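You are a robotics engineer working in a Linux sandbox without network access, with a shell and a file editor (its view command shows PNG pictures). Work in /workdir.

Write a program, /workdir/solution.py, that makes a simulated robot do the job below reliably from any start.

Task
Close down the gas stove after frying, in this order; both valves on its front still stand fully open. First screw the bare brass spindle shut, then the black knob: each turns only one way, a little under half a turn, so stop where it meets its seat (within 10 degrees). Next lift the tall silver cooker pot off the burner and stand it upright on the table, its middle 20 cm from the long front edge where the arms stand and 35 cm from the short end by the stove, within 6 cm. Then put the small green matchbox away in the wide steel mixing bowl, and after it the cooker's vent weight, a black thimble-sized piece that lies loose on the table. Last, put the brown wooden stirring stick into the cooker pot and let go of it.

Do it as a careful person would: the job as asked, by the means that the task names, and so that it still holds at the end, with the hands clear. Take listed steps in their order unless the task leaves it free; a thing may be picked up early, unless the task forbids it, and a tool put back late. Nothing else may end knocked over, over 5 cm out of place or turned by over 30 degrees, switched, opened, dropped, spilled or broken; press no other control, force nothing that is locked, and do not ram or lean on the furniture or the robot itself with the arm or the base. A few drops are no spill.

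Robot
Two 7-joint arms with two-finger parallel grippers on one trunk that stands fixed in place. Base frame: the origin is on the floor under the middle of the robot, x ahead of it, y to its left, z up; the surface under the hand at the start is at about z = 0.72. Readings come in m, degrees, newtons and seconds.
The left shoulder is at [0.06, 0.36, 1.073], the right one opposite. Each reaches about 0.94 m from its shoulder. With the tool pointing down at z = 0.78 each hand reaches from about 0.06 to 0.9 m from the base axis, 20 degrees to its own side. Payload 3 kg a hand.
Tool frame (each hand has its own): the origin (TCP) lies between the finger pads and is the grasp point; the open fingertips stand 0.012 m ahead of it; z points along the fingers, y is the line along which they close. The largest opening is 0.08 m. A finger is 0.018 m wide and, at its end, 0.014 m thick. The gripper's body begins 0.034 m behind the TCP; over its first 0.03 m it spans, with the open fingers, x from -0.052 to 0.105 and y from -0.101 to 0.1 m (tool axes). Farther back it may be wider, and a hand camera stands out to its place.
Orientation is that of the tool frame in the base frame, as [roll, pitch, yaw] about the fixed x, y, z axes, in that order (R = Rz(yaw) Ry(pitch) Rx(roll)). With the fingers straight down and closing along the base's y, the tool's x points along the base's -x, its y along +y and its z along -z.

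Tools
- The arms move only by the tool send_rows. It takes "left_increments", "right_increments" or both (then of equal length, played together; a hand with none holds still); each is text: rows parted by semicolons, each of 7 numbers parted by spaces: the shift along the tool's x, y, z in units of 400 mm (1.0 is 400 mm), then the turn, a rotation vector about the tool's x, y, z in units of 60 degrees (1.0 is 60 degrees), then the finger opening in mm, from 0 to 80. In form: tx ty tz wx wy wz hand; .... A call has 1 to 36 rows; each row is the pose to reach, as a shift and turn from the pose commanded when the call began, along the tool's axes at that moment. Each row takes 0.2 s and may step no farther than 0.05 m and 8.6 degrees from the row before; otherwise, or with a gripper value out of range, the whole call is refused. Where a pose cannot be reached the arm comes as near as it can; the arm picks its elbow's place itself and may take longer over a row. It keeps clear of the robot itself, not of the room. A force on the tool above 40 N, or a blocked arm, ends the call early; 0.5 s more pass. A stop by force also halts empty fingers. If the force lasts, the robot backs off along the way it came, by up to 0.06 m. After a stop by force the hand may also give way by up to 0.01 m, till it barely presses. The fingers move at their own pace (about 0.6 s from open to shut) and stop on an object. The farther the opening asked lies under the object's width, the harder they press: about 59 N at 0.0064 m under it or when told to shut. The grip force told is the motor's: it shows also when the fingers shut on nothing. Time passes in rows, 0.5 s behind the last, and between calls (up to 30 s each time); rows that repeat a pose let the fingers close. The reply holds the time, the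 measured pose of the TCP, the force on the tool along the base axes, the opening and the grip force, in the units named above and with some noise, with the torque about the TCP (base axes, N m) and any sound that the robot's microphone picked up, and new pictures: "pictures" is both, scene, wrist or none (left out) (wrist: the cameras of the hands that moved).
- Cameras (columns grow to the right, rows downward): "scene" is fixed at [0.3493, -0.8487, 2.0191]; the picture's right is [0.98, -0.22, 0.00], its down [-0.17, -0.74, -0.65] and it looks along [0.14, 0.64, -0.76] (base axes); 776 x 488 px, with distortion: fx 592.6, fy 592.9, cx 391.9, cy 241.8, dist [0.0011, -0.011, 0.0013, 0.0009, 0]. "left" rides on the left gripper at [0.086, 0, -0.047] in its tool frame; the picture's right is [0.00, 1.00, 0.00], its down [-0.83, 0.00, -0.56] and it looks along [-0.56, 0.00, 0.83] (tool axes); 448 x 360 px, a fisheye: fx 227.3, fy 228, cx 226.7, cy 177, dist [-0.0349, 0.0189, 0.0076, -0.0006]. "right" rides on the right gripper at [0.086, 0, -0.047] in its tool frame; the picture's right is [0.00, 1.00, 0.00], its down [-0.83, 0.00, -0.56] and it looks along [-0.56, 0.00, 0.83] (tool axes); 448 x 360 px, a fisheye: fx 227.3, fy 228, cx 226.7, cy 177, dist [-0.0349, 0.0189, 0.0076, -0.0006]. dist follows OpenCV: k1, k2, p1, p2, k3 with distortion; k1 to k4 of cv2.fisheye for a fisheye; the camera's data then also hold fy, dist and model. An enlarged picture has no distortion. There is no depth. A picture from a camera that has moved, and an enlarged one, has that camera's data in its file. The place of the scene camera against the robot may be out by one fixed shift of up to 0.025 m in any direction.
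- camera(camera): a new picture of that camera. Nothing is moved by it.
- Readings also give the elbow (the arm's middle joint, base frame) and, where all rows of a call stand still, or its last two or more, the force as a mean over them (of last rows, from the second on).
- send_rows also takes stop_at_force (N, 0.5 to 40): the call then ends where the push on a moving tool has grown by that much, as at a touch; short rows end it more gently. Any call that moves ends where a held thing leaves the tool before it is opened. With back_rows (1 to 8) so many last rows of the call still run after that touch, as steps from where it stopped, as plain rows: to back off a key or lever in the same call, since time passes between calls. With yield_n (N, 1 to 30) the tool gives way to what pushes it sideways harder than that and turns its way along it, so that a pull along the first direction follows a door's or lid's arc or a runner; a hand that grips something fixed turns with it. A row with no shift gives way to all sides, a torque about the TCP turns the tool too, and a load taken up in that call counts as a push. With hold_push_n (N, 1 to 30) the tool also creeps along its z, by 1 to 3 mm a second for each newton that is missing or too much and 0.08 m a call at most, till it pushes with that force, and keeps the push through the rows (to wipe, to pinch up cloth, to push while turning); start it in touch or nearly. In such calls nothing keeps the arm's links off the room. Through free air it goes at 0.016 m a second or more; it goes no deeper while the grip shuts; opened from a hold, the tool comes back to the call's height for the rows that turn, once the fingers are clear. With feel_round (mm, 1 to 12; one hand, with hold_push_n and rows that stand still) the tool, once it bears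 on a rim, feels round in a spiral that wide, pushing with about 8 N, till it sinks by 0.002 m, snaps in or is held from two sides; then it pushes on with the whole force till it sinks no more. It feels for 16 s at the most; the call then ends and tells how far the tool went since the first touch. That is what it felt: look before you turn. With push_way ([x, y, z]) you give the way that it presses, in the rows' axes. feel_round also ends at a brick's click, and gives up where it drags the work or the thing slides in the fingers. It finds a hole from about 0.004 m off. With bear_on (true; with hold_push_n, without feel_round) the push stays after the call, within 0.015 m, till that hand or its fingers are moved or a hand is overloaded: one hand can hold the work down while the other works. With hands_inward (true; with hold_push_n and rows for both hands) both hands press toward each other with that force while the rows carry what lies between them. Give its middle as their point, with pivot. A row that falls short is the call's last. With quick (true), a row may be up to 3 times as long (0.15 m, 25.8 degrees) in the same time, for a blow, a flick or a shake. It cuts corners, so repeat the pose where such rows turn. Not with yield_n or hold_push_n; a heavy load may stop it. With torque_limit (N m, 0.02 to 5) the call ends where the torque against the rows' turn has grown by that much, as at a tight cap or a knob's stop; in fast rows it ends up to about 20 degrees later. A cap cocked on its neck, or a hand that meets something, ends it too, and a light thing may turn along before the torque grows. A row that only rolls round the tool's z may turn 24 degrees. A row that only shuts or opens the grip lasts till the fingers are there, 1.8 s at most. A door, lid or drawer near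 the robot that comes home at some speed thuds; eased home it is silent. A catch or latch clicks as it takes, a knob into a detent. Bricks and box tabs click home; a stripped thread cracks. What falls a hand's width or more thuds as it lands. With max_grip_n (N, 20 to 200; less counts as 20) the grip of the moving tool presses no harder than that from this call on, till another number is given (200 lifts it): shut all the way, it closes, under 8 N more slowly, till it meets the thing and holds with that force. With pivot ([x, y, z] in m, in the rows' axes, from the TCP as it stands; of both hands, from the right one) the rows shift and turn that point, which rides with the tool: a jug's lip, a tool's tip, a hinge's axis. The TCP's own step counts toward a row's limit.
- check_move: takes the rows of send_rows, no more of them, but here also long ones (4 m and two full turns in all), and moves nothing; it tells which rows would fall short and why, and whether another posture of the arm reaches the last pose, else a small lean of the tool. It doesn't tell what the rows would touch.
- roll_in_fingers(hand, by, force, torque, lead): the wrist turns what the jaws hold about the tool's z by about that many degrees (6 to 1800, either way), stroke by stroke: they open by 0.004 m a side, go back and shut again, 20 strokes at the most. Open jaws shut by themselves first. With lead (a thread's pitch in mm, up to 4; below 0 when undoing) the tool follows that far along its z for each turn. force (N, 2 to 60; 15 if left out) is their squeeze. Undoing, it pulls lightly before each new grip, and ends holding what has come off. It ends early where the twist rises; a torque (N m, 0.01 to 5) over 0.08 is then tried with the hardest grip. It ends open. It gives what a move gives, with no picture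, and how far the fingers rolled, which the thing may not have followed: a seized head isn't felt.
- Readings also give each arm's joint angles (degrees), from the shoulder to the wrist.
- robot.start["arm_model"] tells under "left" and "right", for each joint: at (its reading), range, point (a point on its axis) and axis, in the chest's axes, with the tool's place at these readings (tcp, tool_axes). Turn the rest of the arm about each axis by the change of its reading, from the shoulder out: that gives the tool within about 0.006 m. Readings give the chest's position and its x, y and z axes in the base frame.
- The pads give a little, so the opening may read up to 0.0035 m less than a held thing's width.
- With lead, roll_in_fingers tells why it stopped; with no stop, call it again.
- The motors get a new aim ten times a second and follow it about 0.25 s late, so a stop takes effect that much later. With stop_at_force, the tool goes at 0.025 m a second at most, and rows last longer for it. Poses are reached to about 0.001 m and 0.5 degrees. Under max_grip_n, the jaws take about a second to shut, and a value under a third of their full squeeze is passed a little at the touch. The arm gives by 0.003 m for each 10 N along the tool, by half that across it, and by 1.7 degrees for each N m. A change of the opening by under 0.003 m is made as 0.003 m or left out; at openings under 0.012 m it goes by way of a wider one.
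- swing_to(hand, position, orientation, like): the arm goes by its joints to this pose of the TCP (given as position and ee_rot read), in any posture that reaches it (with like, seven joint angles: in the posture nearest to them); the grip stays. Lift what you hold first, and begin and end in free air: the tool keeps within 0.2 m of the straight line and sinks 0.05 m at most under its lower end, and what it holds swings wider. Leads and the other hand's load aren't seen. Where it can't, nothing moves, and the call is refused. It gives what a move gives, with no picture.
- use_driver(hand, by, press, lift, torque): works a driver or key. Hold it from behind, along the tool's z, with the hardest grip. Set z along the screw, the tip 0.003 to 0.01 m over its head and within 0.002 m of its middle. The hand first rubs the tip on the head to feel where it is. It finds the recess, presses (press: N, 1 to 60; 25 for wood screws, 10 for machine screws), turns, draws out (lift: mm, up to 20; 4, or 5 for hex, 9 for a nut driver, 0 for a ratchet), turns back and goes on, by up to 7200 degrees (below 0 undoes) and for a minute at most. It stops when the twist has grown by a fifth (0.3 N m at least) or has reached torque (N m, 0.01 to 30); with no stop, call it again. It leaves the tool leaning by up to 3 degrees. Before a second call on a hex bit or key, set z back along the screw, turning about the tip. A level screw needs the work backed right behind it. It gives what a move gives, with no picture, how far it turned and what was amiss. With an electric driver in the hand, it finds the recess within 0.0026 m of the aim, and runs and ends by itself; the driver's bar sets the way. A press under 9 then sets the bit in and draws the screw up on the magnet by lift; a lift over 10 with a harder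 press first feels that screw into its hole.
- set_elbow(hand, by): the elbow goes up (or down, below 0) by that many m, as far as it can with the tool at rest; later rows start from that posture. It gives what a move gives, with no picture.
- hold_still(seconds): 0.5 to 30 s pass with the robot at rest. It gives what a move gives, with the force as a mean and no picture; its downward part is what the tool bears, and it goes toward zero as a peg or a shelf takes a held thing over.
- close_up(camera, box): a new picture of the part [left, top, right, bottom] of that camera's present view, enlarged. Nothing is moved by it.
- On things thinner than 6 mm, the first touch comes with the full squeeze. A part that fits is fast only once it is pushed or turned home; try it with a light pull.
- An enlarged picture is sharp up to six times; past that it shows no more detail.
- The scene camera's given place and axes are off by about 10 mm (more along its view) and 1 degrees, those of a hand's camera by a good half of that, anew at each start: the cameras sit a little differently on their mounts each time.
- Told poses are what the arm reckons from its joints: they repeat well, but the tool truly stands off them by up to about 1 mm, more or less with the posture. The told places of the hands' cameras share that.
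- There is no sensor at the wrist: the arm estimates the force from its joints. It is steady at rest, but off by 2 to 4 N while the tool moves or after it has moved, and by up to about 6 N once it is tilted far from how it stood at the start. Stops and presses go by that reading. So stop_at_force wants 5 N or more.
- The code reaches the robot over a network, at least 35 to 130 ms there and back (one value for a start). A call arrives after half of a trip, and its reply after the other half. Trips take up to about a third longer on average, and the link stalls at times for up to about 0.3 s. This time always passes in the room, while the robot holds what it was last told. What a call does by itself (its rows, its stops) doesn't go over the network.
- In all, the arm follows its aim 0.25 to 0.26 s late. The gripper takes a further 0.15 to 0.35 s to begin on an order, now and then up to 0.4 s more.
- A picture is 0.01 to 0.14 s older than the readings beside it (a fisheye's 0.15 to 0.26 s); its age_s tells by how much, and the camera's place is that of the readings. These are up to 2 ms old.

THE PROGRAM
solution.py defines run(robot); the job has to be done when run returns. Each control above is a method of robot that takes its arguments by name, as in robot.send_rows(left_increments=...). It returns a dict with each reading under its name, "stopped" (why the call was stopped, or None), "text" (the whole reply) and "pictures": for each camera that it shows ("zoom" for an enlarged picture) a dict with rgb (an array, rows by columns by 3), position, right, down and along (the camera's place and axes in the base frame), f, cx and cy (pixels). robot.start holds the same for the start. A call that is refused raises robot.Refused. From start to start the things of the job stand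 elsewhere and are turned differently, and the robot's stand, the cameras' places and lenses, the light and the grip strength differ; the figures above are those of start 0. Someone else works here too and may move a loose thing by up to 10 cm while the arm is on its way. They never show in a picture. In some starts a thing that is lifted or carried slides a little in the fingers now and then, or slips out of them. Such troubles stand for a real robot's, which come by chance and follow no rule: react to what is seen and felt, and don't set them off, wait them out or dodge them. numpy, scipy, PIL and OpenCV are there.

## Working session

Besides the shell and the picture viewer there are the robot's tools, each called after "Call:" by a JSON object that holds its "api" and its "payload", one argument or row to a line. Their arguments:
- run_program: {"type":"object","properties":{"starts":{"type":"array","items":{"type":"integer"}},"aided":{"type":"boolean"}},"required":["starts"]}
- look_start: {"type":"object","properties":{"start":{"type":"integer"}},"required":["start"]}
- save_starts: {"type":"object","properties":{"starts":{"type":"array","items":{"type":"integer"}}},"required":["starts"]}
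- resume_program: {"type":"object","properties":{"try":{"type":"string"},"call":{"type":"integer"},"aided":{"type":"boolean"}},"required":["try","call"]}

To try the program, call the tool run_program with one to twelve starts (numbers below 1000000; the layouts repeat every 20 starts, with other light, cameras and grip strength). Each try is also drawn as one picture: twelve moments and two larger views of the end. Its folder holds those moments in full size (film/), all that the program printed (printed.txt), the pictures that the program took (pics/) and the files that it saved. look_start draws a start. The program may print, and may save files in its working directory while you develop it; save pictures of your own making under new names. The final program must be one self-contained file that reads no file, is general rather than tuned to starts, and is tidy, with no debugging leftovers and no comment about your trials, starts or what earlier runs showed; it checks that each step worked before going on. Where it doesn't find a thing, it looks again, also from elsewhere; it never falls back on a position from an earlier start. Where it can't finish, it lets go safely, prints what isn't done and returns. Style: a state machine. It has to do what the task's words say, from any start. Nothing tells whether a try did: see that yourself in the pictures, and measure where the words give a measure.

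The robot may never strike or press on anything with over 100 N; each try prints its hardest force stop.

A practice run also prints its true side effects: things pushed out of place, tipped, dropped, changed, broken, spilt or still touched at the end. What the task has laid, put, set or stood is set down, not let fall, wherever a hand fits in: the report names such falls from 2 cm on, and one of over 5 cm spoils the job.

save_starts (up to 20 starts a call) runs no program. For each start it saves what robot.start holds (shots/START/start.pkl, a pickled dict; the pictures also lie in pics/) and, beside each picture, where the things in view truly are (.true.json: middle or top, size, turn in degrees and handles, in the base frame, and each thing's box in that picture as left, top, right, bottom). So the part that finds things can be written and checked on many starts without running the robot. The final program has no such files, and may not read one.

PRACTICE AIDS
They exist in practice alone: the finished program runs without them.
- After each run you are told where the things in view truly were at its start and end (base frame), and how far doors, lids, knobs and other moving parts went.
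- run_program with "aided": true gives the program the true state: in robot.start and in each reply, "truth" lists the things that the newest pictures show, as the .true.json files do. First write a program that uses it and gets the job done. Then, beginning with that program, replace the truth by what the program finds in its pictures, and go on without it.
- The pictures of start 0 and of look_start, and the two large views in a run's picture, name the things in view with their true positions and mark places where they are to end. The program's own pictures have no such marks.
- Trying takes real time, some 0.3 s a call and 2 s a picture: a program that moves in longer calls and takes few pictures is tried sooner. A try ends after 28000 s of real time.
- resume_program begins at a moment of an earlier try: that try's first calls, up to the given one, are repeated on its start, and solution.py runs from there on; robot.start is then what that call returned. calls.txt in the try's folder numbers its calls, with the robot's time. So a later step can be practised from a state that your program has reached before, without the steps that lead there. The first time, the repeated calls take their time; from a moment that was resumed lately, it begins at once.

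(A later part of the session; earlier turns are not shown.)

Call:
{"api": "run_program", "payload": {
  "starts": [205,206,208,210,212,213,214,215,216,217,219,201]
}}

```text
start 205: the program ran to its end; ended at 483 s after 278 calls; force stops 0; side effects: cooker vent weight was let fall 2 cm into its place; picture: runs/053_start205/film.png
truly, at the start (base frame, m): brass gas spindle middle [0.661, 0.322, 0.795], turned to 160.0 degrees (shut 0.0, open 160.0); black gas knob middle [0.661, -0.042, 0.795], turned to 160.0 degrees (shut 0.0, open 160.0); pressure cooker pot middle [0.833, 0.303, 0.913], turned -90.0 degrees; cooking table top [0.535, -0.266, 0.72], turned -90.0 degrees; matchbox middle [0.572, 0.278, 0.727], turned -42.0 degrees; steel mixing bowl middle [0.384, -0.086, 0.751], turned -21.0 degrees; cooker vent weight middle [0.207, -0.218, 0.729], turned 91.0 degrees; wooden stirring stick middle [0.283, 0.35, 0.724], turned 7.0 degrees; power key middle [0.694, -0.097, 0.898], slid to -0.0 (shut 0.0, open 0.002); plus key middle [0.703, -0.057, 0.9], slid to -0.0 (shut 0.0, open 0.002)
truly, at the end (base frame, m): brass gas spindle middle [0.661, 0.322, 0.795], turned to 0.0 degrees (shut 0.0, open 160.0); black gas knob middle [0.661, -0.042, 0.795], turned to 0.0 degrees (shut 0.0, open 160.0); pressure cooker pot middle [0.376, 0.12, 0.788], turned -95.0 degrees; cooking table top [0.535, -0.266, 0.72], turned -90.0 degrees; matchbox middle [0.378, -0.092, 0.731], turned -137.0 degrees; steel mixing bowl middle [0.384, -0.086, 0.751], turned -21.0 degrees; cooker vent weight middle [0.411, -0.055, 0.733], turned 83.0 degrees; wooden stirring stick middle [0.375, 0.118, 0.769], turned -118.0 degrees
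truly, parts that move: brass gas spindle turns from 0 (shut) to 160 (open) degrees: 160 at the start, -0 to 160 on the way, 0 at the end; black gas knob turns from 0 (shut) to 160 (open) degrees: 160 at the start, -0 to 160 on the way, 0 at the end; power key slides from 0 (shut) to 2 (open) mm: -0 at the start, -0 to -0 on the way, -0 at the end; plus key slides from 0 (shut) to 2 (open) mm: -0 at the start, -0 to -0 on the way, -0 at the end; minus key slides from 0 (shut) to 2 (open) mm: -0 at the start, -0 to -0 on the way, -0 at the end; matchbox tray slides from 0 (shut) to 36 (open) mm: 0 at the start, 0 to 0 on the way, 0 at the end

start 206: the program ran to its end; ended at 564 s after 439 calls; force stops 1, the hardest at 40 N; side effects: wooden stirring stick was let fall 2 cm into its place; picture: runs/053_start206/film.png
truly, at the start (base frame, m): black gas knob middle [0.661, -0.092, 0.795], turned to 160.0 degrees (shut 0.0, open 160.0); pressure cooker pot middle [0.833, 0.253, 0.913], turned -90.0 degrees; cooking table top [0.535, -0.316, 0.72], turned -90.0 degrees; matchbox middle [0.572, 0.228, 0.727], turned -42.0 degrees; steel mixing bowl middle [0.26, -0.195, 0.751], turned 1.0 degrees; cooker vent weight middle [0.398, -0.281, 0.729], turned 27.0 degrees; wooden stirring stick middle [0.478, 0.405, 0.724], turned 175.0 degrees
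truly, at the end (base frame, m): brass gas spindle middle [0.661, 0.272, 0.795], turned to 0.0 degrees (shut 0.0, open 160.0); black gas knob middle [0.661, -0.092, 0.795], turned to 0.0 degrees (shut 0.0, open 160.0); pressure cooker pot middle [0.376, 0.067, 0.788], turned -91.0 degrees; cooking table top [0.535, -0.316, 0.72], turned -90.0 degrees; matchbox middle [0.26, -0.185, 0.731], turned -135.0 degrees; steel mixing bowl middle [0.26, -0.195, 0.751], turned 1.0 degrees; cooker vent weight middle [0.276, -0.216, 0.733], turned 147.0 degrees; wooden stirring stick middle [0.38, 0.069, 0.771], turned 93.0 degrees
truly, parts that move: black gas knob turns from 0 (shut) to 160 (open) degrees: 160 at the start, -0 to 160 on the way, 0 at the end; power key slides from 0 (shut) to 2 (open) mm: -0 at the start, -0 to -0 on the way, -0 at the end; plus key slides from 0 (shut) to 2 (open) mm: -0 at the start, -0 to -0 on the way, -0 at the end; minus key slides from 0 (shut) to 2 (open) mm: -0 at the start, -0 to -0 on the way, -0 at the end; brass gas spindle turns from 0 (shut) to 160 (open) degrees: 160 at the start, 0 to 160 on the way, 0 at the end; matchbox tray slides from 0 (shut) to 36 (open) mm: 0 at the start, 0 to 0 on the way, 0 at the end
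make_room: no hand gets at the weight
make_room: not found: weight

start 208: the program ran to its end; ended at 569 s after 596 calls; force stops 0; side effects: none; picture: runs/053_start208/film.png
truly, at the start (base frame, m): black gas knob middle [0.761, 0.008, 0.795], turned to 160.0 degrees (shut 0.0, open 160.0); pressure cooker pot middle [0.933, 0.353, 0.913], turned -90.0 degrees; cooking table top [0.635, -0.216, 0.72], turned -90.0 degrees; matchbox middle [0.672, 0.328, 0.727], turned -42.0 degrees; steel mixing bowl middle [0.349, -0.121, 0.751], turned -8.0 degrees; cooker vent weight middle [0.288, -0.287, 0.729], turned -108.0 degrees; wooden stirring stick middle [0.523, 0.441, 0.724], turned 19.0 degrees; power key middle [0.794, -0.047, 0.898], slid to -0.0 (shut 0.0, open 0.002); blue jar lid middle [0.698, -0.089, 0.838], turned -90.0 degrees; plus key middle [0.803, -0.007, 0.9], slid to -0.0 (shut 0.0, open 0.002)
truly, at the end (base frame, m): brass gas spindle middle [0.761, 0.372, 0.795], turned to 160.0 degrees (shut 0.0, open 160.0); black gas knob middle [0.761, 0.008, 0.795], turned to 160.0 degrees (shut 0.0, open 160.0); pressure cooker pot middle [0.933, 0.353, 0.913], turned -90.0 degrees; cooking table top [0.635, -0.216, 0.72], turned -90.0 degrees; matchbox middle [0.672, 0.328, 0.727], turned -42.0 degrees; steel mixing bowl middle [0.349, -0.121, 0.751], turned -8.0 degrees; cooker vent weight middle [0.288, -0.287, 0.729], turned -108.0 degrees; wooden stirring stick middle [0.523, 0.441, 0.724], turned 19.0 degrees
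truly, parts that move: black gas knob turns from 0 (shut) to 160 (open) degrees: 160 at the start, 160 to 160 on the way, 160 at the end; power key slides from 0 (shut) to 2 (open) mm: -0 at the start, -0 to -0 on the way, -0 at the end; plus key slides from 0 (shut) to 2 (open) mm: -0 at the start, -0 to -0 on the way, -0 at the end; brass gas spindle turns from 0 (shut) to 160 (open) degrees: 160 at the start, 160 to 160 on the way, 160 at the end; minus key slides from 0 (shut) to 2 (open) mm: -0 at the start, -0 to -0 on the way, -0 at the end; matchbox tray slides from 0 (shut) to 36 (open) mm: 0 at the start, 0 to 0 on the way, 0 at the end
survey: not found: weight
survey: not found: weight
survey: not found: weight
survey: not found: weight
survey: not found: weight
survey: not found: weight
survey: not found: weight
survey: not found: weight
not done: shut the brass spindle
not done: shut the black knob
not done: stand the pot on the table
not done: put the matchbox in the bowl
not done: put the vent weight in the bowl
not done: put the stick in the pot

start 210: the program ran to its end; ended at 428 s after 238 calls; force stops 0; side effects: wooden stirring stick was let fall 2 cm into its place; picture: runs/053_start210/film.png
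truly, at the start (base frame, m): brass gas spindle middle [0.661, 0.322, 0.795], turned to 160.0 degrees (shut 0.0, open 160.0); black gas knob middle [0.661, -0.042, 0.795], turned to 160.0 degrees (shut 0.0, open 160.0); pressure cooker pot middle [0.833, 0.303, 0.913], turned -90.0 degrees; cooking table top [0.535, -0.266, 0.72], turned -90.0 degrees; matchbox middle [0.572, 0.278, 0.727], turned -42.0 degrees; steel mixing bowl middle [0.255, -0.089, 0.751], turned 25.0 degrees; cooker vent weight middle [0.509, -0.2, 0.729], turned 41.0 degrees; wooden stirring stick middle [0.388, 0.427, 0.724], turned -161.0 degrees; power key middle [0.694, -0.097, 0.898], slid to -0.0 (shut 0.0, open 0.002); plus key middle [0.703, -0.057, 0.9], slid to -0.0 (shut 0.0, open 0.002); minus key middle [0.709, 0.033, 0.9], slid to -0.0 (shut 0.0, open 0.002); egg middle [0.824, -0.052, 0.927], turned 169.0 degrees; blue jar lid middle [0.598, -0.139, 0.838], turned -90.0 degrees; egg middle [0.83, 0.002, 0.927], turned 22.0 degrees; egg middle [0.875, -0.056, 0.927], turned -178.0 degrees; induction cooktop middle [0.833, -0.023, 0.872], turned -94.0 degrees
truly, at the end (base frame, m): brass gas spindle middle [0.661, 0.322, 0.795], turned to 0.0 degrees (shut 0.0, open 160.0); black gas knob middle [0.661, -0.042, 0.795], turned to 0.0 degrees (shut 0.0, open 160.0); pressure cooker pot middle [0.375, 0.126, 0.788], turned -92.0 degrees; cooking table top [0.535, -0.266, 0.72], turned -90.0 degrees; matchbox middle [0.254, -0.075, 0.731], turned -89.0 degrees; steel mixing bowl middle [0.255, -0.089, 0.751], turned 25.0 degrees; cooker vent weight middle [0.253, -0.115, 0.733], turned -27.0 degrees; wooden stirring stick middle [0.375, 0.125, 0.768], turned 60.0 degrees
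truly, parts that move: brass gas spindle turns from 0 (shut) to 160 (open) degrees: 160 at the start, -0 to 160 on the way, 0 at the end; black gas knob turns from 0 (shut) to 160 (open) degrees: 160 at the start, -0 to 160 on the way, 0 at the end; power key slides from 0 (shut) to 2 (open) mm: -0 at the start, -0 to -0 on the way, -0 at the end; plus key slides from 0 (shut) to 2 (open) mm: -0 at the start, -0 to -0 on the way, -0 at the end; minus key slides from 0 (shut) to 2 (open) mm: -0 at the start, -0 to -0 on the way, -0 at the end; matchbox tray slides from 0 (shut) to 36 (open) mm: 0 at the start, 0 to 0 on the way, 0 at the end

start 212: the program ran to its end; ended at 510 s after 291 calls; force stops 0; side effects: wooden stirring stick was let fall 2 cm into its place; picture: runs/053_start212/film.png
truly, at the start (base frame, m): brass gas spindle middle [0.661, 0.322, 0.795], turned to 160.0 degrees (shut 0.0, open 160.0); black gas knob middle [0.661, -0.042, 0.795], turned to 160.0 degrees (shut 0.0, open 160.0); pressure cooker pot middle [0.833, 0.303, 0.913], turned -90.0 degrees; cooking table top [0.535, -0.266, 0.72], turned -90.0 degrees; matchbox middle [0.572, 0.278, 0.727], turned -42.0 degrees; steel mixing bowl middle [0.358, -0.136, 0.751], turned -15.0 degrees; cooker vent weight middle [0.473, -0.098, 0.729], turned -93.0 degrees; wooden stirring stick middle [0.377, 0.267, 0.724], turned -62.0 degrees; plus key middle [0.703, -0.057, 0.9], slid to -0.0 (shut 0.0, open 0.002); power key middle [0.694, -0.097, 0.898], slid to -0.0 (shut 0.0, open 0.002); minus key middle [0.709, 0.033, 0.9], slid to -0.0 (shut 0.0, open 0.002)
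truly, at the end (base frame, m): brass gas spindle middle [0.661, 0.322, 0.795], turned to 0.0 degrees (shut 0.0, open 160.0); black gas knob middle [0.661, -0.042, 0.795], turned to 0.0 degrees (shut 0.0, open 160.0); pressure cooker pot middle [0.376, 0.125, 0.788], turned -90.0 degrees; cooking table top [0.535, -0.266, 0.72], turned -90.0 degrees; matchbox middle [0.361, -0.124, 0.731], turned -120.0 degrees; steel mixing bowl middle [0.358, -0.136, 0.751], turned -15.0 degrees; cooker vent weight middle [0.339, -0.165, 0.733], turned 164.0 degrees; wooden stirring stick middle [0.379, 0.124, 0.768], turned -72.0 degrees
truly, parts that move: brass gas spindle turns from 0 (shut) to 160 (open) degrees: 160 at the start, 0 to 160 on the way, 0 at the end; black gas knob turns from 0 (shut) to 160 (open) degrees: 160 at the start, -0 to 160 on the way, 0 at the end; plus key slides from 0 (shut) to 2 (open) mm: -0 at the start, -0 to -0 on the way, -0 at the end; power key slides from 0 (shut) to 2 (open) mm: -0 at the start, -0 to -0 on the way, -0 at the end; minus key slides from 0 (shut) to 2 (open) mm: -0 at the start, -0 to -0 on the way, -0 at the end; matchbox tray slides from 0 (shut) to 36 (open) mm: 0 at the start, 0 to 0 on the way, 0 at the end

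start 213: the program ran to its end; ended at 567 s after 327 calls; force stops 1, the hardest at 40 N; side effects: cooker vent weight was let fall 2 cm into its place; picture: runs/053_start213/film.png
truly, at the start (base frame, m): brass gas spindle middle [0.711, 0.322, 0.795], turned to 160.0 degrees (shut 0.0, open 160.0); black gas knob middle [0.711, -0.042, 0.795], turned to 160.0 degrees (shut 0.0, open 160.0); pressure cooker pot middle [0.883, 0.303, 0.913], turned -90.0 degrees; cooking table top [0.585, -0.266, 0.72], turned -90.0 degrees; matchbox middle [0.622, 0.278, 0.727], turned -42.0 degrees; steel mixing bowl middle [0.384, -0.082, 0.751], turned 6.0 degrees; cooker vent weight middle [0.307, -0.284, 0.729], turned -48.0 degrees; wooden stirring stick middle [0.346, 0.259, 0.724], turned -91.0 degrees; power key middle [0.744, -0.097, 0.898], slid to -0.0 (shut 0.0, open 0.002); plus key middle [0.753, -0.057, 0.9], slid to -0.0 (shut 0.0, open 0.002); minus key middle [0.759, 0.033, 0.9], slid to -0.0 (shut 0.0, open 0.002); blue jar lid middle [0.648, -0.139, 0.838], turned -90.0 degrees; egg middle [0.874, -0.052, 0.927], turned 169.0 degrees; egg middle [0.88, 0.002, 0.927], turned 22.0 degrees; egg middle [0.925, -0.056, 0.927], turned -178.0 degrees; induction cooktop middle [0.883, -0.023, 0.872], turned -94.0 degrees
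truly, at the end (base frame, m): pressure cooker pot middle [0.429, 0.125, 0.788], turned -88.0 degrees; cooking table top [0.585, -0.266, 0.72], turned -90.0 degrees; matchbox middle [0.39, -0.088, 0.731], turned -60.0 degrees; steel mixing bowl middle [0.384, -0.082, 0.751], turned 6.0 degrees; cooker vent weight middle [0.368, -0.046, 0.733], turned 5.0 degrees; wooden stirring stick middle [0.43, 0.123, 0.77], turned -89.0 degrees
truly, parts that move: brass gas spindle turns from 0 (shut) to 160 (open) degrees: 160 at the start, 0 to 160 on the way, 0 at the end; black gas knob turns from 0 (shut) to 160 (open) degrees: 160 at the start, -0 to 160 on the way, 0 at the end; power key slides from 0 (shut) to 2 (open) mm: -0 at the start, -0 to -0 on the way, -0 at the end; plus key slides from 0 (shut) to 2 (open) mm: -0 at the start, -0 to -0 on the way, -0 at the end; minus key slides from 0 (shut) to 2 (open) mm: -0 at the start, -0 to -0 on the way, -0 at the end; matchbox tray slides from 0 (shut) to 36 (open) mm: 0 at the start, 0 to 0 on the way, 0 at the end
make_room: the right arm was stopped (stopped in row 5 (right hand): the held thing left the tool; the commanded pose is now the measured one)

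start 214: the program ran to its end; ended at 523 s after 294 calls; force stops 0; side effects: wooden stirring stick was let fall 2 cm into its place; picture: runs/053_start214/film.png
truly, at the start (base frame, m): black gas knob middle [0.711, -0.042, 0.795], turned to 160.0 degrees (shut 0.0, open 160.0); pressure cooker pot middle [0.883, 0.303, 0.913], turned -90.0 degrees; cooking table top [0.585, -0.266, 0.72], turned -90.0 degrees; matchbox middle [0.622, 0.278, 0.727], turned -42.0 degrees; steel mixing bowl middle [0.314, -0.119, 0.751], turned -10.0 degrees; cooker vent weight middle [0.504, -0.349, 0.729], turned -6.0 degrees; wooden stirring stick middle [0.334, 0.303, 0.724], turned -154.0 degrees
truly, at the end (base frame, m): brass gas spindle middle [0.711, 0.322, 0.795], turned to 0.0 degrees (shut 0.0, open 160.0); black gas knob middle [0.711, -0.042, 0.795], turned to 0.0 degrees (shut 0.0, open 160.0); pressure cooker pot middle [0.427, 0.125, 0.788], turned -91.0 degrees; cooking table top [0.585, -0.266, 0.72], turned -90.0 degrees; matchbox middle [0.315, -0.107, 0.731], turned -120.0 degrees; steel mixing bowl middle [0.314, -0.119, 0.751], turned -10.0 degrees; cooker vent weight middle [0.344, -0.135, 0.733], turned 138.0 degrees; wooden stirring stick middle [0.428, 0.126, 0.767], turned -70.0 degrees
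truly, parts that move: black gas knob turns from 0 (shut) to 160 (open) degrees: 160 at the start, -0 to 160 on the way, 0 at the end; brass gas spindle turns from 0 (shut) to 160 (open) degrees: 160 at the start, -0 to 160 on the way, 0 at the end; power key slides from 0 (shut) to 2 (open) mm: -0 at the start, -0 to -0 on the way, -0 at the end; plus key slides from 0 (shut) to 2 (open) mm: -0 at the start, -0 to -0 on the way, -0 at the end; minus key slides from 0 (shut) to 2 (open) mm: -0 at the start, -0 to -0 on the way, -0 at the end; matchbox tray slides from 0 (shut) to 36 (open) mm: 0 at the start, 0 to 0 on the way, 0 at the end

start 215: the program ran to its end; ended at 552 s after 343 calls; force stops 2, the hardest at 40 N; side effects: wooden stirring stick was let fall 3 cm into its place; picture: runs/053_start215/film.png
truly, at the start (base frame, m): brass gas spindle middle [0.711, 0.272, 0.795], turned to 160.0 degrees (shut 0.0, open 160.0); black gas knob middle [0.711, -0.092, 0.795], turned to 160.0 degrees (shut 0.0, open 160.0); pressure cooker pot middle [0.883, 0.253, 0.913], turned -90.0 degrees; cooking table top [0.585, -0.316, 0.72], turned -90.0 degrees; matchbox middle [0.622, 0.228, 0.727], turned -42.0 degrees; steel mixing bowl middle [0.358, -0.168, 0.751], turned -151.0 degrees; cooker vent weight middle [0.408, -0.397, 0.729], turned -101.0 degrees; wooden stirring stick middle [0.428, 0.198, 0.724], turned -66.0 degrees; blue jar lid middle [0.648, -0.189, 0.838], turned -90.0 degrees; egg middle [0.873, -0.102, 0.927], turned 169.0 degrees; egg middle [0.88, -0.048, 0.927], turned 22.0 degrees
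truly, at the end (base frame, m): brass gas spindle middle [0.711, 0.272, 0.795], turned to 0.0 degrees (shut 0.0, open 160.0); black gas knob middle [0.711, -0.092, 0.795], turned to 0.0 degrees (shut 0.0, open 160.0); pressure cooker pot middle [0.424, 0.073, 0.788], turned -91.0 degrees; cooking table top [0.585, -0.316, 0.72], turned -90.0 degrees; matchbox middle [0.364, -0.165, 0.731], turned -135.0 degrees; steel mixing bowl middle [0.358, -0.168, 0.751], turned -151.0 degrees; cooker vent weight middle [0.332, -0.134, 0.733], turned 54.0 degrees; wooden stirring stick middle [0.419, 0.073, 0.768], turned -77.0 degrees
truly, parts that move: brass gas spindle turns from 0 (shut) to 160 (open) degrees: 160 at the start, 0 to 160 on the way, 0 at the end; black gas knob turns from 0 (shut) to 160 (open) degrees: 160 at the start, -0 to 160 on the way, 0 at the end; power key slides from 0 (shut) to 2 (open) mm: -0 at the start, -0 to -0 on the way, -0 at the end; plus key slides from 0 (shut) to 2 (open) mm: -0 at the start, -0 to -0 on the way, -0 at the end; minus key slides from 0 (shut) to 2 (open) mm: -0 at the start, -0 to -0 on the way, -0 at the end; matchbox tray slides from 0 (shut) to 36 (open) mm: 0 at the start, 0 to 0 on the way, 0 at the end

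start 216: the program ran to its end; ended at 510 s after 288 calls; force stops 0; side effects: wooden stirring stick was let fall 2 cm into its place; picture: runs/053_start216/film.png
truly, at the start (base frame, m): brass gas spindle middle [0.661, 0.222, 0.795], turned to 160.0 degrees (shut 0.0, open 160.0); black gas knob middle [0.661, -0.142, 0.795], turned to 160.0 degrees (shut 0.0, open 160.0); pressure cooker pot middle [0.833, 0.203, 0.913], turned -90.0 degrees; cooking table top [0.535, -0.366, 0.72], turned -90.0 degrees; matchbox middle [0.572, 0.178, 0.727], turned -42.0 degrees; steel mixing bowl middle [0.361, -0.202, 0.751], turned -116.0 degrees; cooker vent weight middle [0.44, -0.511, 0.729], turned 106.0 degrees; wooden stirring stick middle [0.377, 0.125, 0.724], turned -111.0 degrees; power key middle [0.694, -0.197, 0.898], slid to -0.0 (shut 0.0, open 0.002); plus key middle [0.703, -0.157, 0.9], slid to -0.0 (shut 0.0, open 0.002); minus key middle [0.709, -0.067, 0.9], slid to -0.0 (shut 0.0, open 0.002); blue jar lid middle [0.598, -0.239, 0.838], turned -90.0 degrees; egg middle [0.823, -0.152, 0.927], turned 169.0 degrees; egg middle [0.83, -0.098, 0.927], turned 22.0 degrees
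truly, at the end (base frame, m): black gas knob middle [0.661, -0.142, 0.795], turned to 0.0 degrees (shut 0.0, open 160.0); pressure cooker pot middle [0.376, 0.026, 0.788], turned -94.0 degrees; cooking table top [0.535, -0.366, 0.72], turned -90.0 degrees; matchbox middle [0.358, -0.207, 0.731], turned -119.0 degrees; steel mixing bowl middle [0.361, -0.202, 0.751], turned -116.0 degrees; cooker vent weight middle [0.328, -0.18, 0.733], turned 106.0 degrees; wooden stirring stick middle [0.374, 0.026, 0.768], turned -74.0 degrees
truly, parts that move: brass gas spindle turns from 0 (shut) to 160 (open) degrees: 160 at the start, -0 to 160 on the way, 0 at the end; black gas knob turns from 0 (shut) to 160 (open) degrees: 160 at the start, -0 to 160 on the way, 0 at the end; power key slides from 0 (shut) to 2 (open) mm: -0 at the start, -0 to -0 on the way, -0 at the end; plus key slides from 0 (shut) to 2 (open) mm: -0 at the start, -0 to -0 on the way, -0 at the end; minus key slides from 0 (shut) to 2 (open) mm: -0 at the start, -0 to -0 on the way, -0 at the end; matchbox tray slides from 0 (shut) to 36 (open) mm: 0 at the start, 0 to 0 on the way, 0 at the end

start 217: the program ran to its end; ended at 794 s after 523 calls; force stops 0; side effects: wooden stirring stick was let fall 2 cm into its place; picture: runs/053_start217/film.png
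truly, at the start (base frame, m): brass gas spindle middle [0.711, 0.322, 0.795], turned to 160.0 degrees (shut 0.0, open 160.0); black gas knob middle [0.711, -0.042, 0.795], turned to 160.0 degrees (shut 0.0, open 160.0); pressure cooker pot middle [0.883, 0.303, 0.913], turned -90.0 degrees; cooking table top [0.585, -0.266, 0.72], turned -90.0 degrees; matchbox middle [0.622, 0.278, 0.727], turned -42.0 degrees; steel mixing bowl middle [0.43, -0.11, 0.751], turned -90.0 degrees; cooker vent weight middle [0.441, -0.215, 0.729], turned 46.0 degrees; wooden stirring stick middle [0.369, 0.226, 0.724], turned 148.0 degrees; power key middle [0.744, -0.097, 0.898], slid to -0.0 (shut 0.0, open 0.002); plus key middle [0.753, -0.057, 0.9], slid to -0.0 (shut 0.0, open 0.002); blue jar lid middle [0.648, -0.139, 0.838], turned -90.0 degrees; egg middle [0.874, -0.052, 0.927], turned 169.0 degrees; minus key middle [0.759, 0.033, 0.9], slid to -0.0 (shut 0.0, open 0.002); egg middle [0.88, 0.002, 0.927], turned 22.0 degrees; egg middle [0.925, -0.056, 0.927], turned -178.0 degrees; induction cooktop middle [0.883, -0.023, 0.872], turned -94.0 degrees
truly, at the end (base frame, m): brass gas spindle middle [0.711, 0.321, 0.795], turned to 0.0 degrees (shut 0.0, open 160.0); black gas knob middle [0.712, -0.043, 0.795], turned to 0.0 degrees (shut 0.0, open 160.0); pressure cooker pot middle [0.426, 0.124, 0.788], turned -94.0 degrees; cooking table top [0.585, -0.266, 0.72], turned -90.0 degrees; matchbox middle [0.435, -0.099, 0.731], turned -121.0 degrees; steel mixing bowl middle [0.43, -0.11, 0.751], turned -90.0 degrees; cooker vent weight middle [0.409, -0.14, 0.733], turned -4.0 degrees; wooden stirring stick middle [0.422, 0.121, 0.772], turned 90.0 degrees
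truly, parts that move: brass gas spindle turns from 0 (shut) to 160 (open) degrees: 160 at the start, -0 to 160 on the way, 0 at the end; black gas knob turns from 0 (shut) to 160 (open) degrees: 160 at the start, -0 to 160 on the way, 0 at the end; power key slides from 0 (shut) to 2 (open) mm: -0 at the start, -0 to -0 on the way, -0 at the end; plus key slides from 0 (shut) to 2 (open) mm: -0 at the start, -0 to -0 on the way, -0 at the end; minus key slides from 0 (shut) to 2 (open) mm: -0 at the start, -0 to -0 on the way, -0 at the end; matchbox tray slides from 0 (shut) to 36 (open) mm: 0 at the start, 0 to 0 on the way, 0 at the end
make_room: the right arm was stopped (stopped in row 5 (right hand): the held thing left the tool; the commanded pose is now the measured one)
make_room: the right arm was stopped (stopped in row 5 (right hand): the held thing left the tool; the commanded pose is now the measured one)
make_room: the fingers have not closed on the stick where they should
pot: the pot does not stand at its place

start 219: the program ran to its end; ended at 449 s after 251 calls; force stops 0; side effects: wooden stirring stick was let fall 3 cm into its place; picture: runs/053_start219/film.png
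truly, at the start (base frame, m): black gas knob middle [0.711, -0.092, 0.795], turned to 160.0 degrees (shut 0.0, open 160.0); pressure cooker pot middle [0.883, 0.253, 0.913], turned -90.0 degrees; cooking table top [0.585, -0.316, 0.72], turned -90.0 degrees; matchbox middle [0.622, 0.228, 0.727], turned -42.0 degrees; steel mixing bowl middle [0.364, -0.157, 0.751], turned -170.0 degrees; cooker vent weight middle [0.437, -0.466, 0.729], turned 128.0 degrees; wooden stirring stick middle [0.463, 0.253, 0.724], turned -34.0 degrees; power key middle [0.744, -0.147, 0.898], slid to -0.0 (shut 0.0, open 0.002); plus key middle [0.753, -0.107, 0.9], slid to -0.0 (shut 0.0, open 0.002); blue jar lid middle [0.648, -0.189, 0.838], turned -90.0 degrees
truly, at the end (base frame, m): brass gas spindle middle [0.711, 0.272, 0.795], turned to 0.0 degrees (shut 0.0, open 160.0); black gas knob middle [0.711, -0.092, 0.795], turned to 0.0 degrees (shut 0.0, open 160.0); pressure cooker pot middle [0.425, 0.075, 0.788], turned -90.0 degrees; cooking table top [0.585, -0.316, 0.72], turned -90.0 degrees; matchbox middle [0.358, -0.147, 0.731], turned -73.0 degrees; steel mixing bowl middle [0.364, -0.157, 0.751], turned -170.0 degrees; cooker vent weight middle [0.389, -0.148, 0.733], turned -137.0 degrees; wooden stirring stick middle [0.422, 0.076, 0.77], turned -74.0 degrees
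truly, parts that move: black gas knob turns from 0 (shut) to 160 (open) degrees: 160 at the start, -0 to 160 on the way, 0 at the end; power key slides from 0 (shut) to 2 (open) mm: -0 at the start, -0 to -0 on the way, -0 at the end; plus key slides from 0 (shut) to 2 (open) mm: -0 at the start, -0 to -0 on the way, -0 at the end; brass gas spindle turns from 0 (shut) to 160 (open) degrees: 160 at the start, -0 to 160 on the way, 0 at the end; minus key slides from 0 (shut) to 2 (open) mm: -0 at the start, -0 to -0 on the way, -0 at the end; matchbox tray slides from 0 (shut) to 36 (open) mm: 0 at the start, 0 to 0 on the way, 0 at the end

start 201: the program ran to its end; ended at 505 s after 295 calls; force stops 1, the hardest at 40 N; side effects: wooden stirring stick was let fall 3 cm into its place; picture: runs/053_start201/film.png
truly, at the start (base frame, m): brass gas spindle middle [0.661, 0.272, 0.795], turned to 160.0 degrees (shut 0.0, open 160.0); black gas knob middle [0.661, -0.092, 0.795], turned to 160.0 degrees (shut 0.0, open 160.0); pressure cooker pot middle [0.833, 0.253, 0.913], turned -90.0 degrees; cooking table top [0.535, -0.316, 0.72], turned -90.0 degrees; matchbox middle [0.572, 0.228, 0.727], turned -42.0 degrees; steel mixing bowl middle [0.332, -0.146, 0.751], turned 29.0 degrees; cooker vent weight middle [0.407, -0.288, 0.729], turned 47.0 degrees; wooden stirring stick middle [0.248, 0.229, 0.724], turned -34.0 degrees; blue jar lid middle [0.598, -0.189, 0.838], turned -90.0 degrees; power key middle [0.694, -0.147, 0.898], slid to -0.0 (shut 0.0, open 0.002)
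truly, at the end (base frame, m): brass gas spindle middle [0.661, 0.272, 0.795], turned to 0.0 degrees (shut 0.0, open 160.0); black gas knob middle [0.661, -0.092, 0.795], turned to 0.0 degrees (shut 0.0, open 160.0); pressure cooker pot middle [0.379, 0.073, 0.788], turned -91.0 degrees; cooking table top [0.535, -0.316, 0.72], turned -90.0 degrees; matchbox middle [0.333, -0.151, 0.731], turned -62.0 degrees; steel mixing bowl middle [0.332, -0.146, 0.751], turned 29.0 degrees; cooker vent weight middle [0.356, -0.131, 0.733], turned -12.0 degrees; wooden stirring stick middle [0.378, 0.072, 0.769], turned -91.0 degrees
truly, parts that move: brass gas spindle turns from 0 (shut) to 160 (open) degrees: 160 at the start, 0 to 160 on the way, 0 at the end; black gas knob turns from 0 (shut) to 160 (open) degrees: 160 at the start, -0 to 160 on the way, 0 at the end; power key slides from 0 (shut) to 2 (open) mm: -0 at the start, -0 to -0 on the way, -0 at the end; plus key slides from 0 (shut) to 2 (open) mm: -0 at the start, -0 to -0 on the way, -0 at the end; minus key slides from 0 (shut) to 2 (open) mm: -0 at the start, -0 to -0 on the way, -0 at the end; matchbox tray slides from 0 (shut) to 36 (open) mm: 0 at the start, 0 to 0 on the way, 0 at the end
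```

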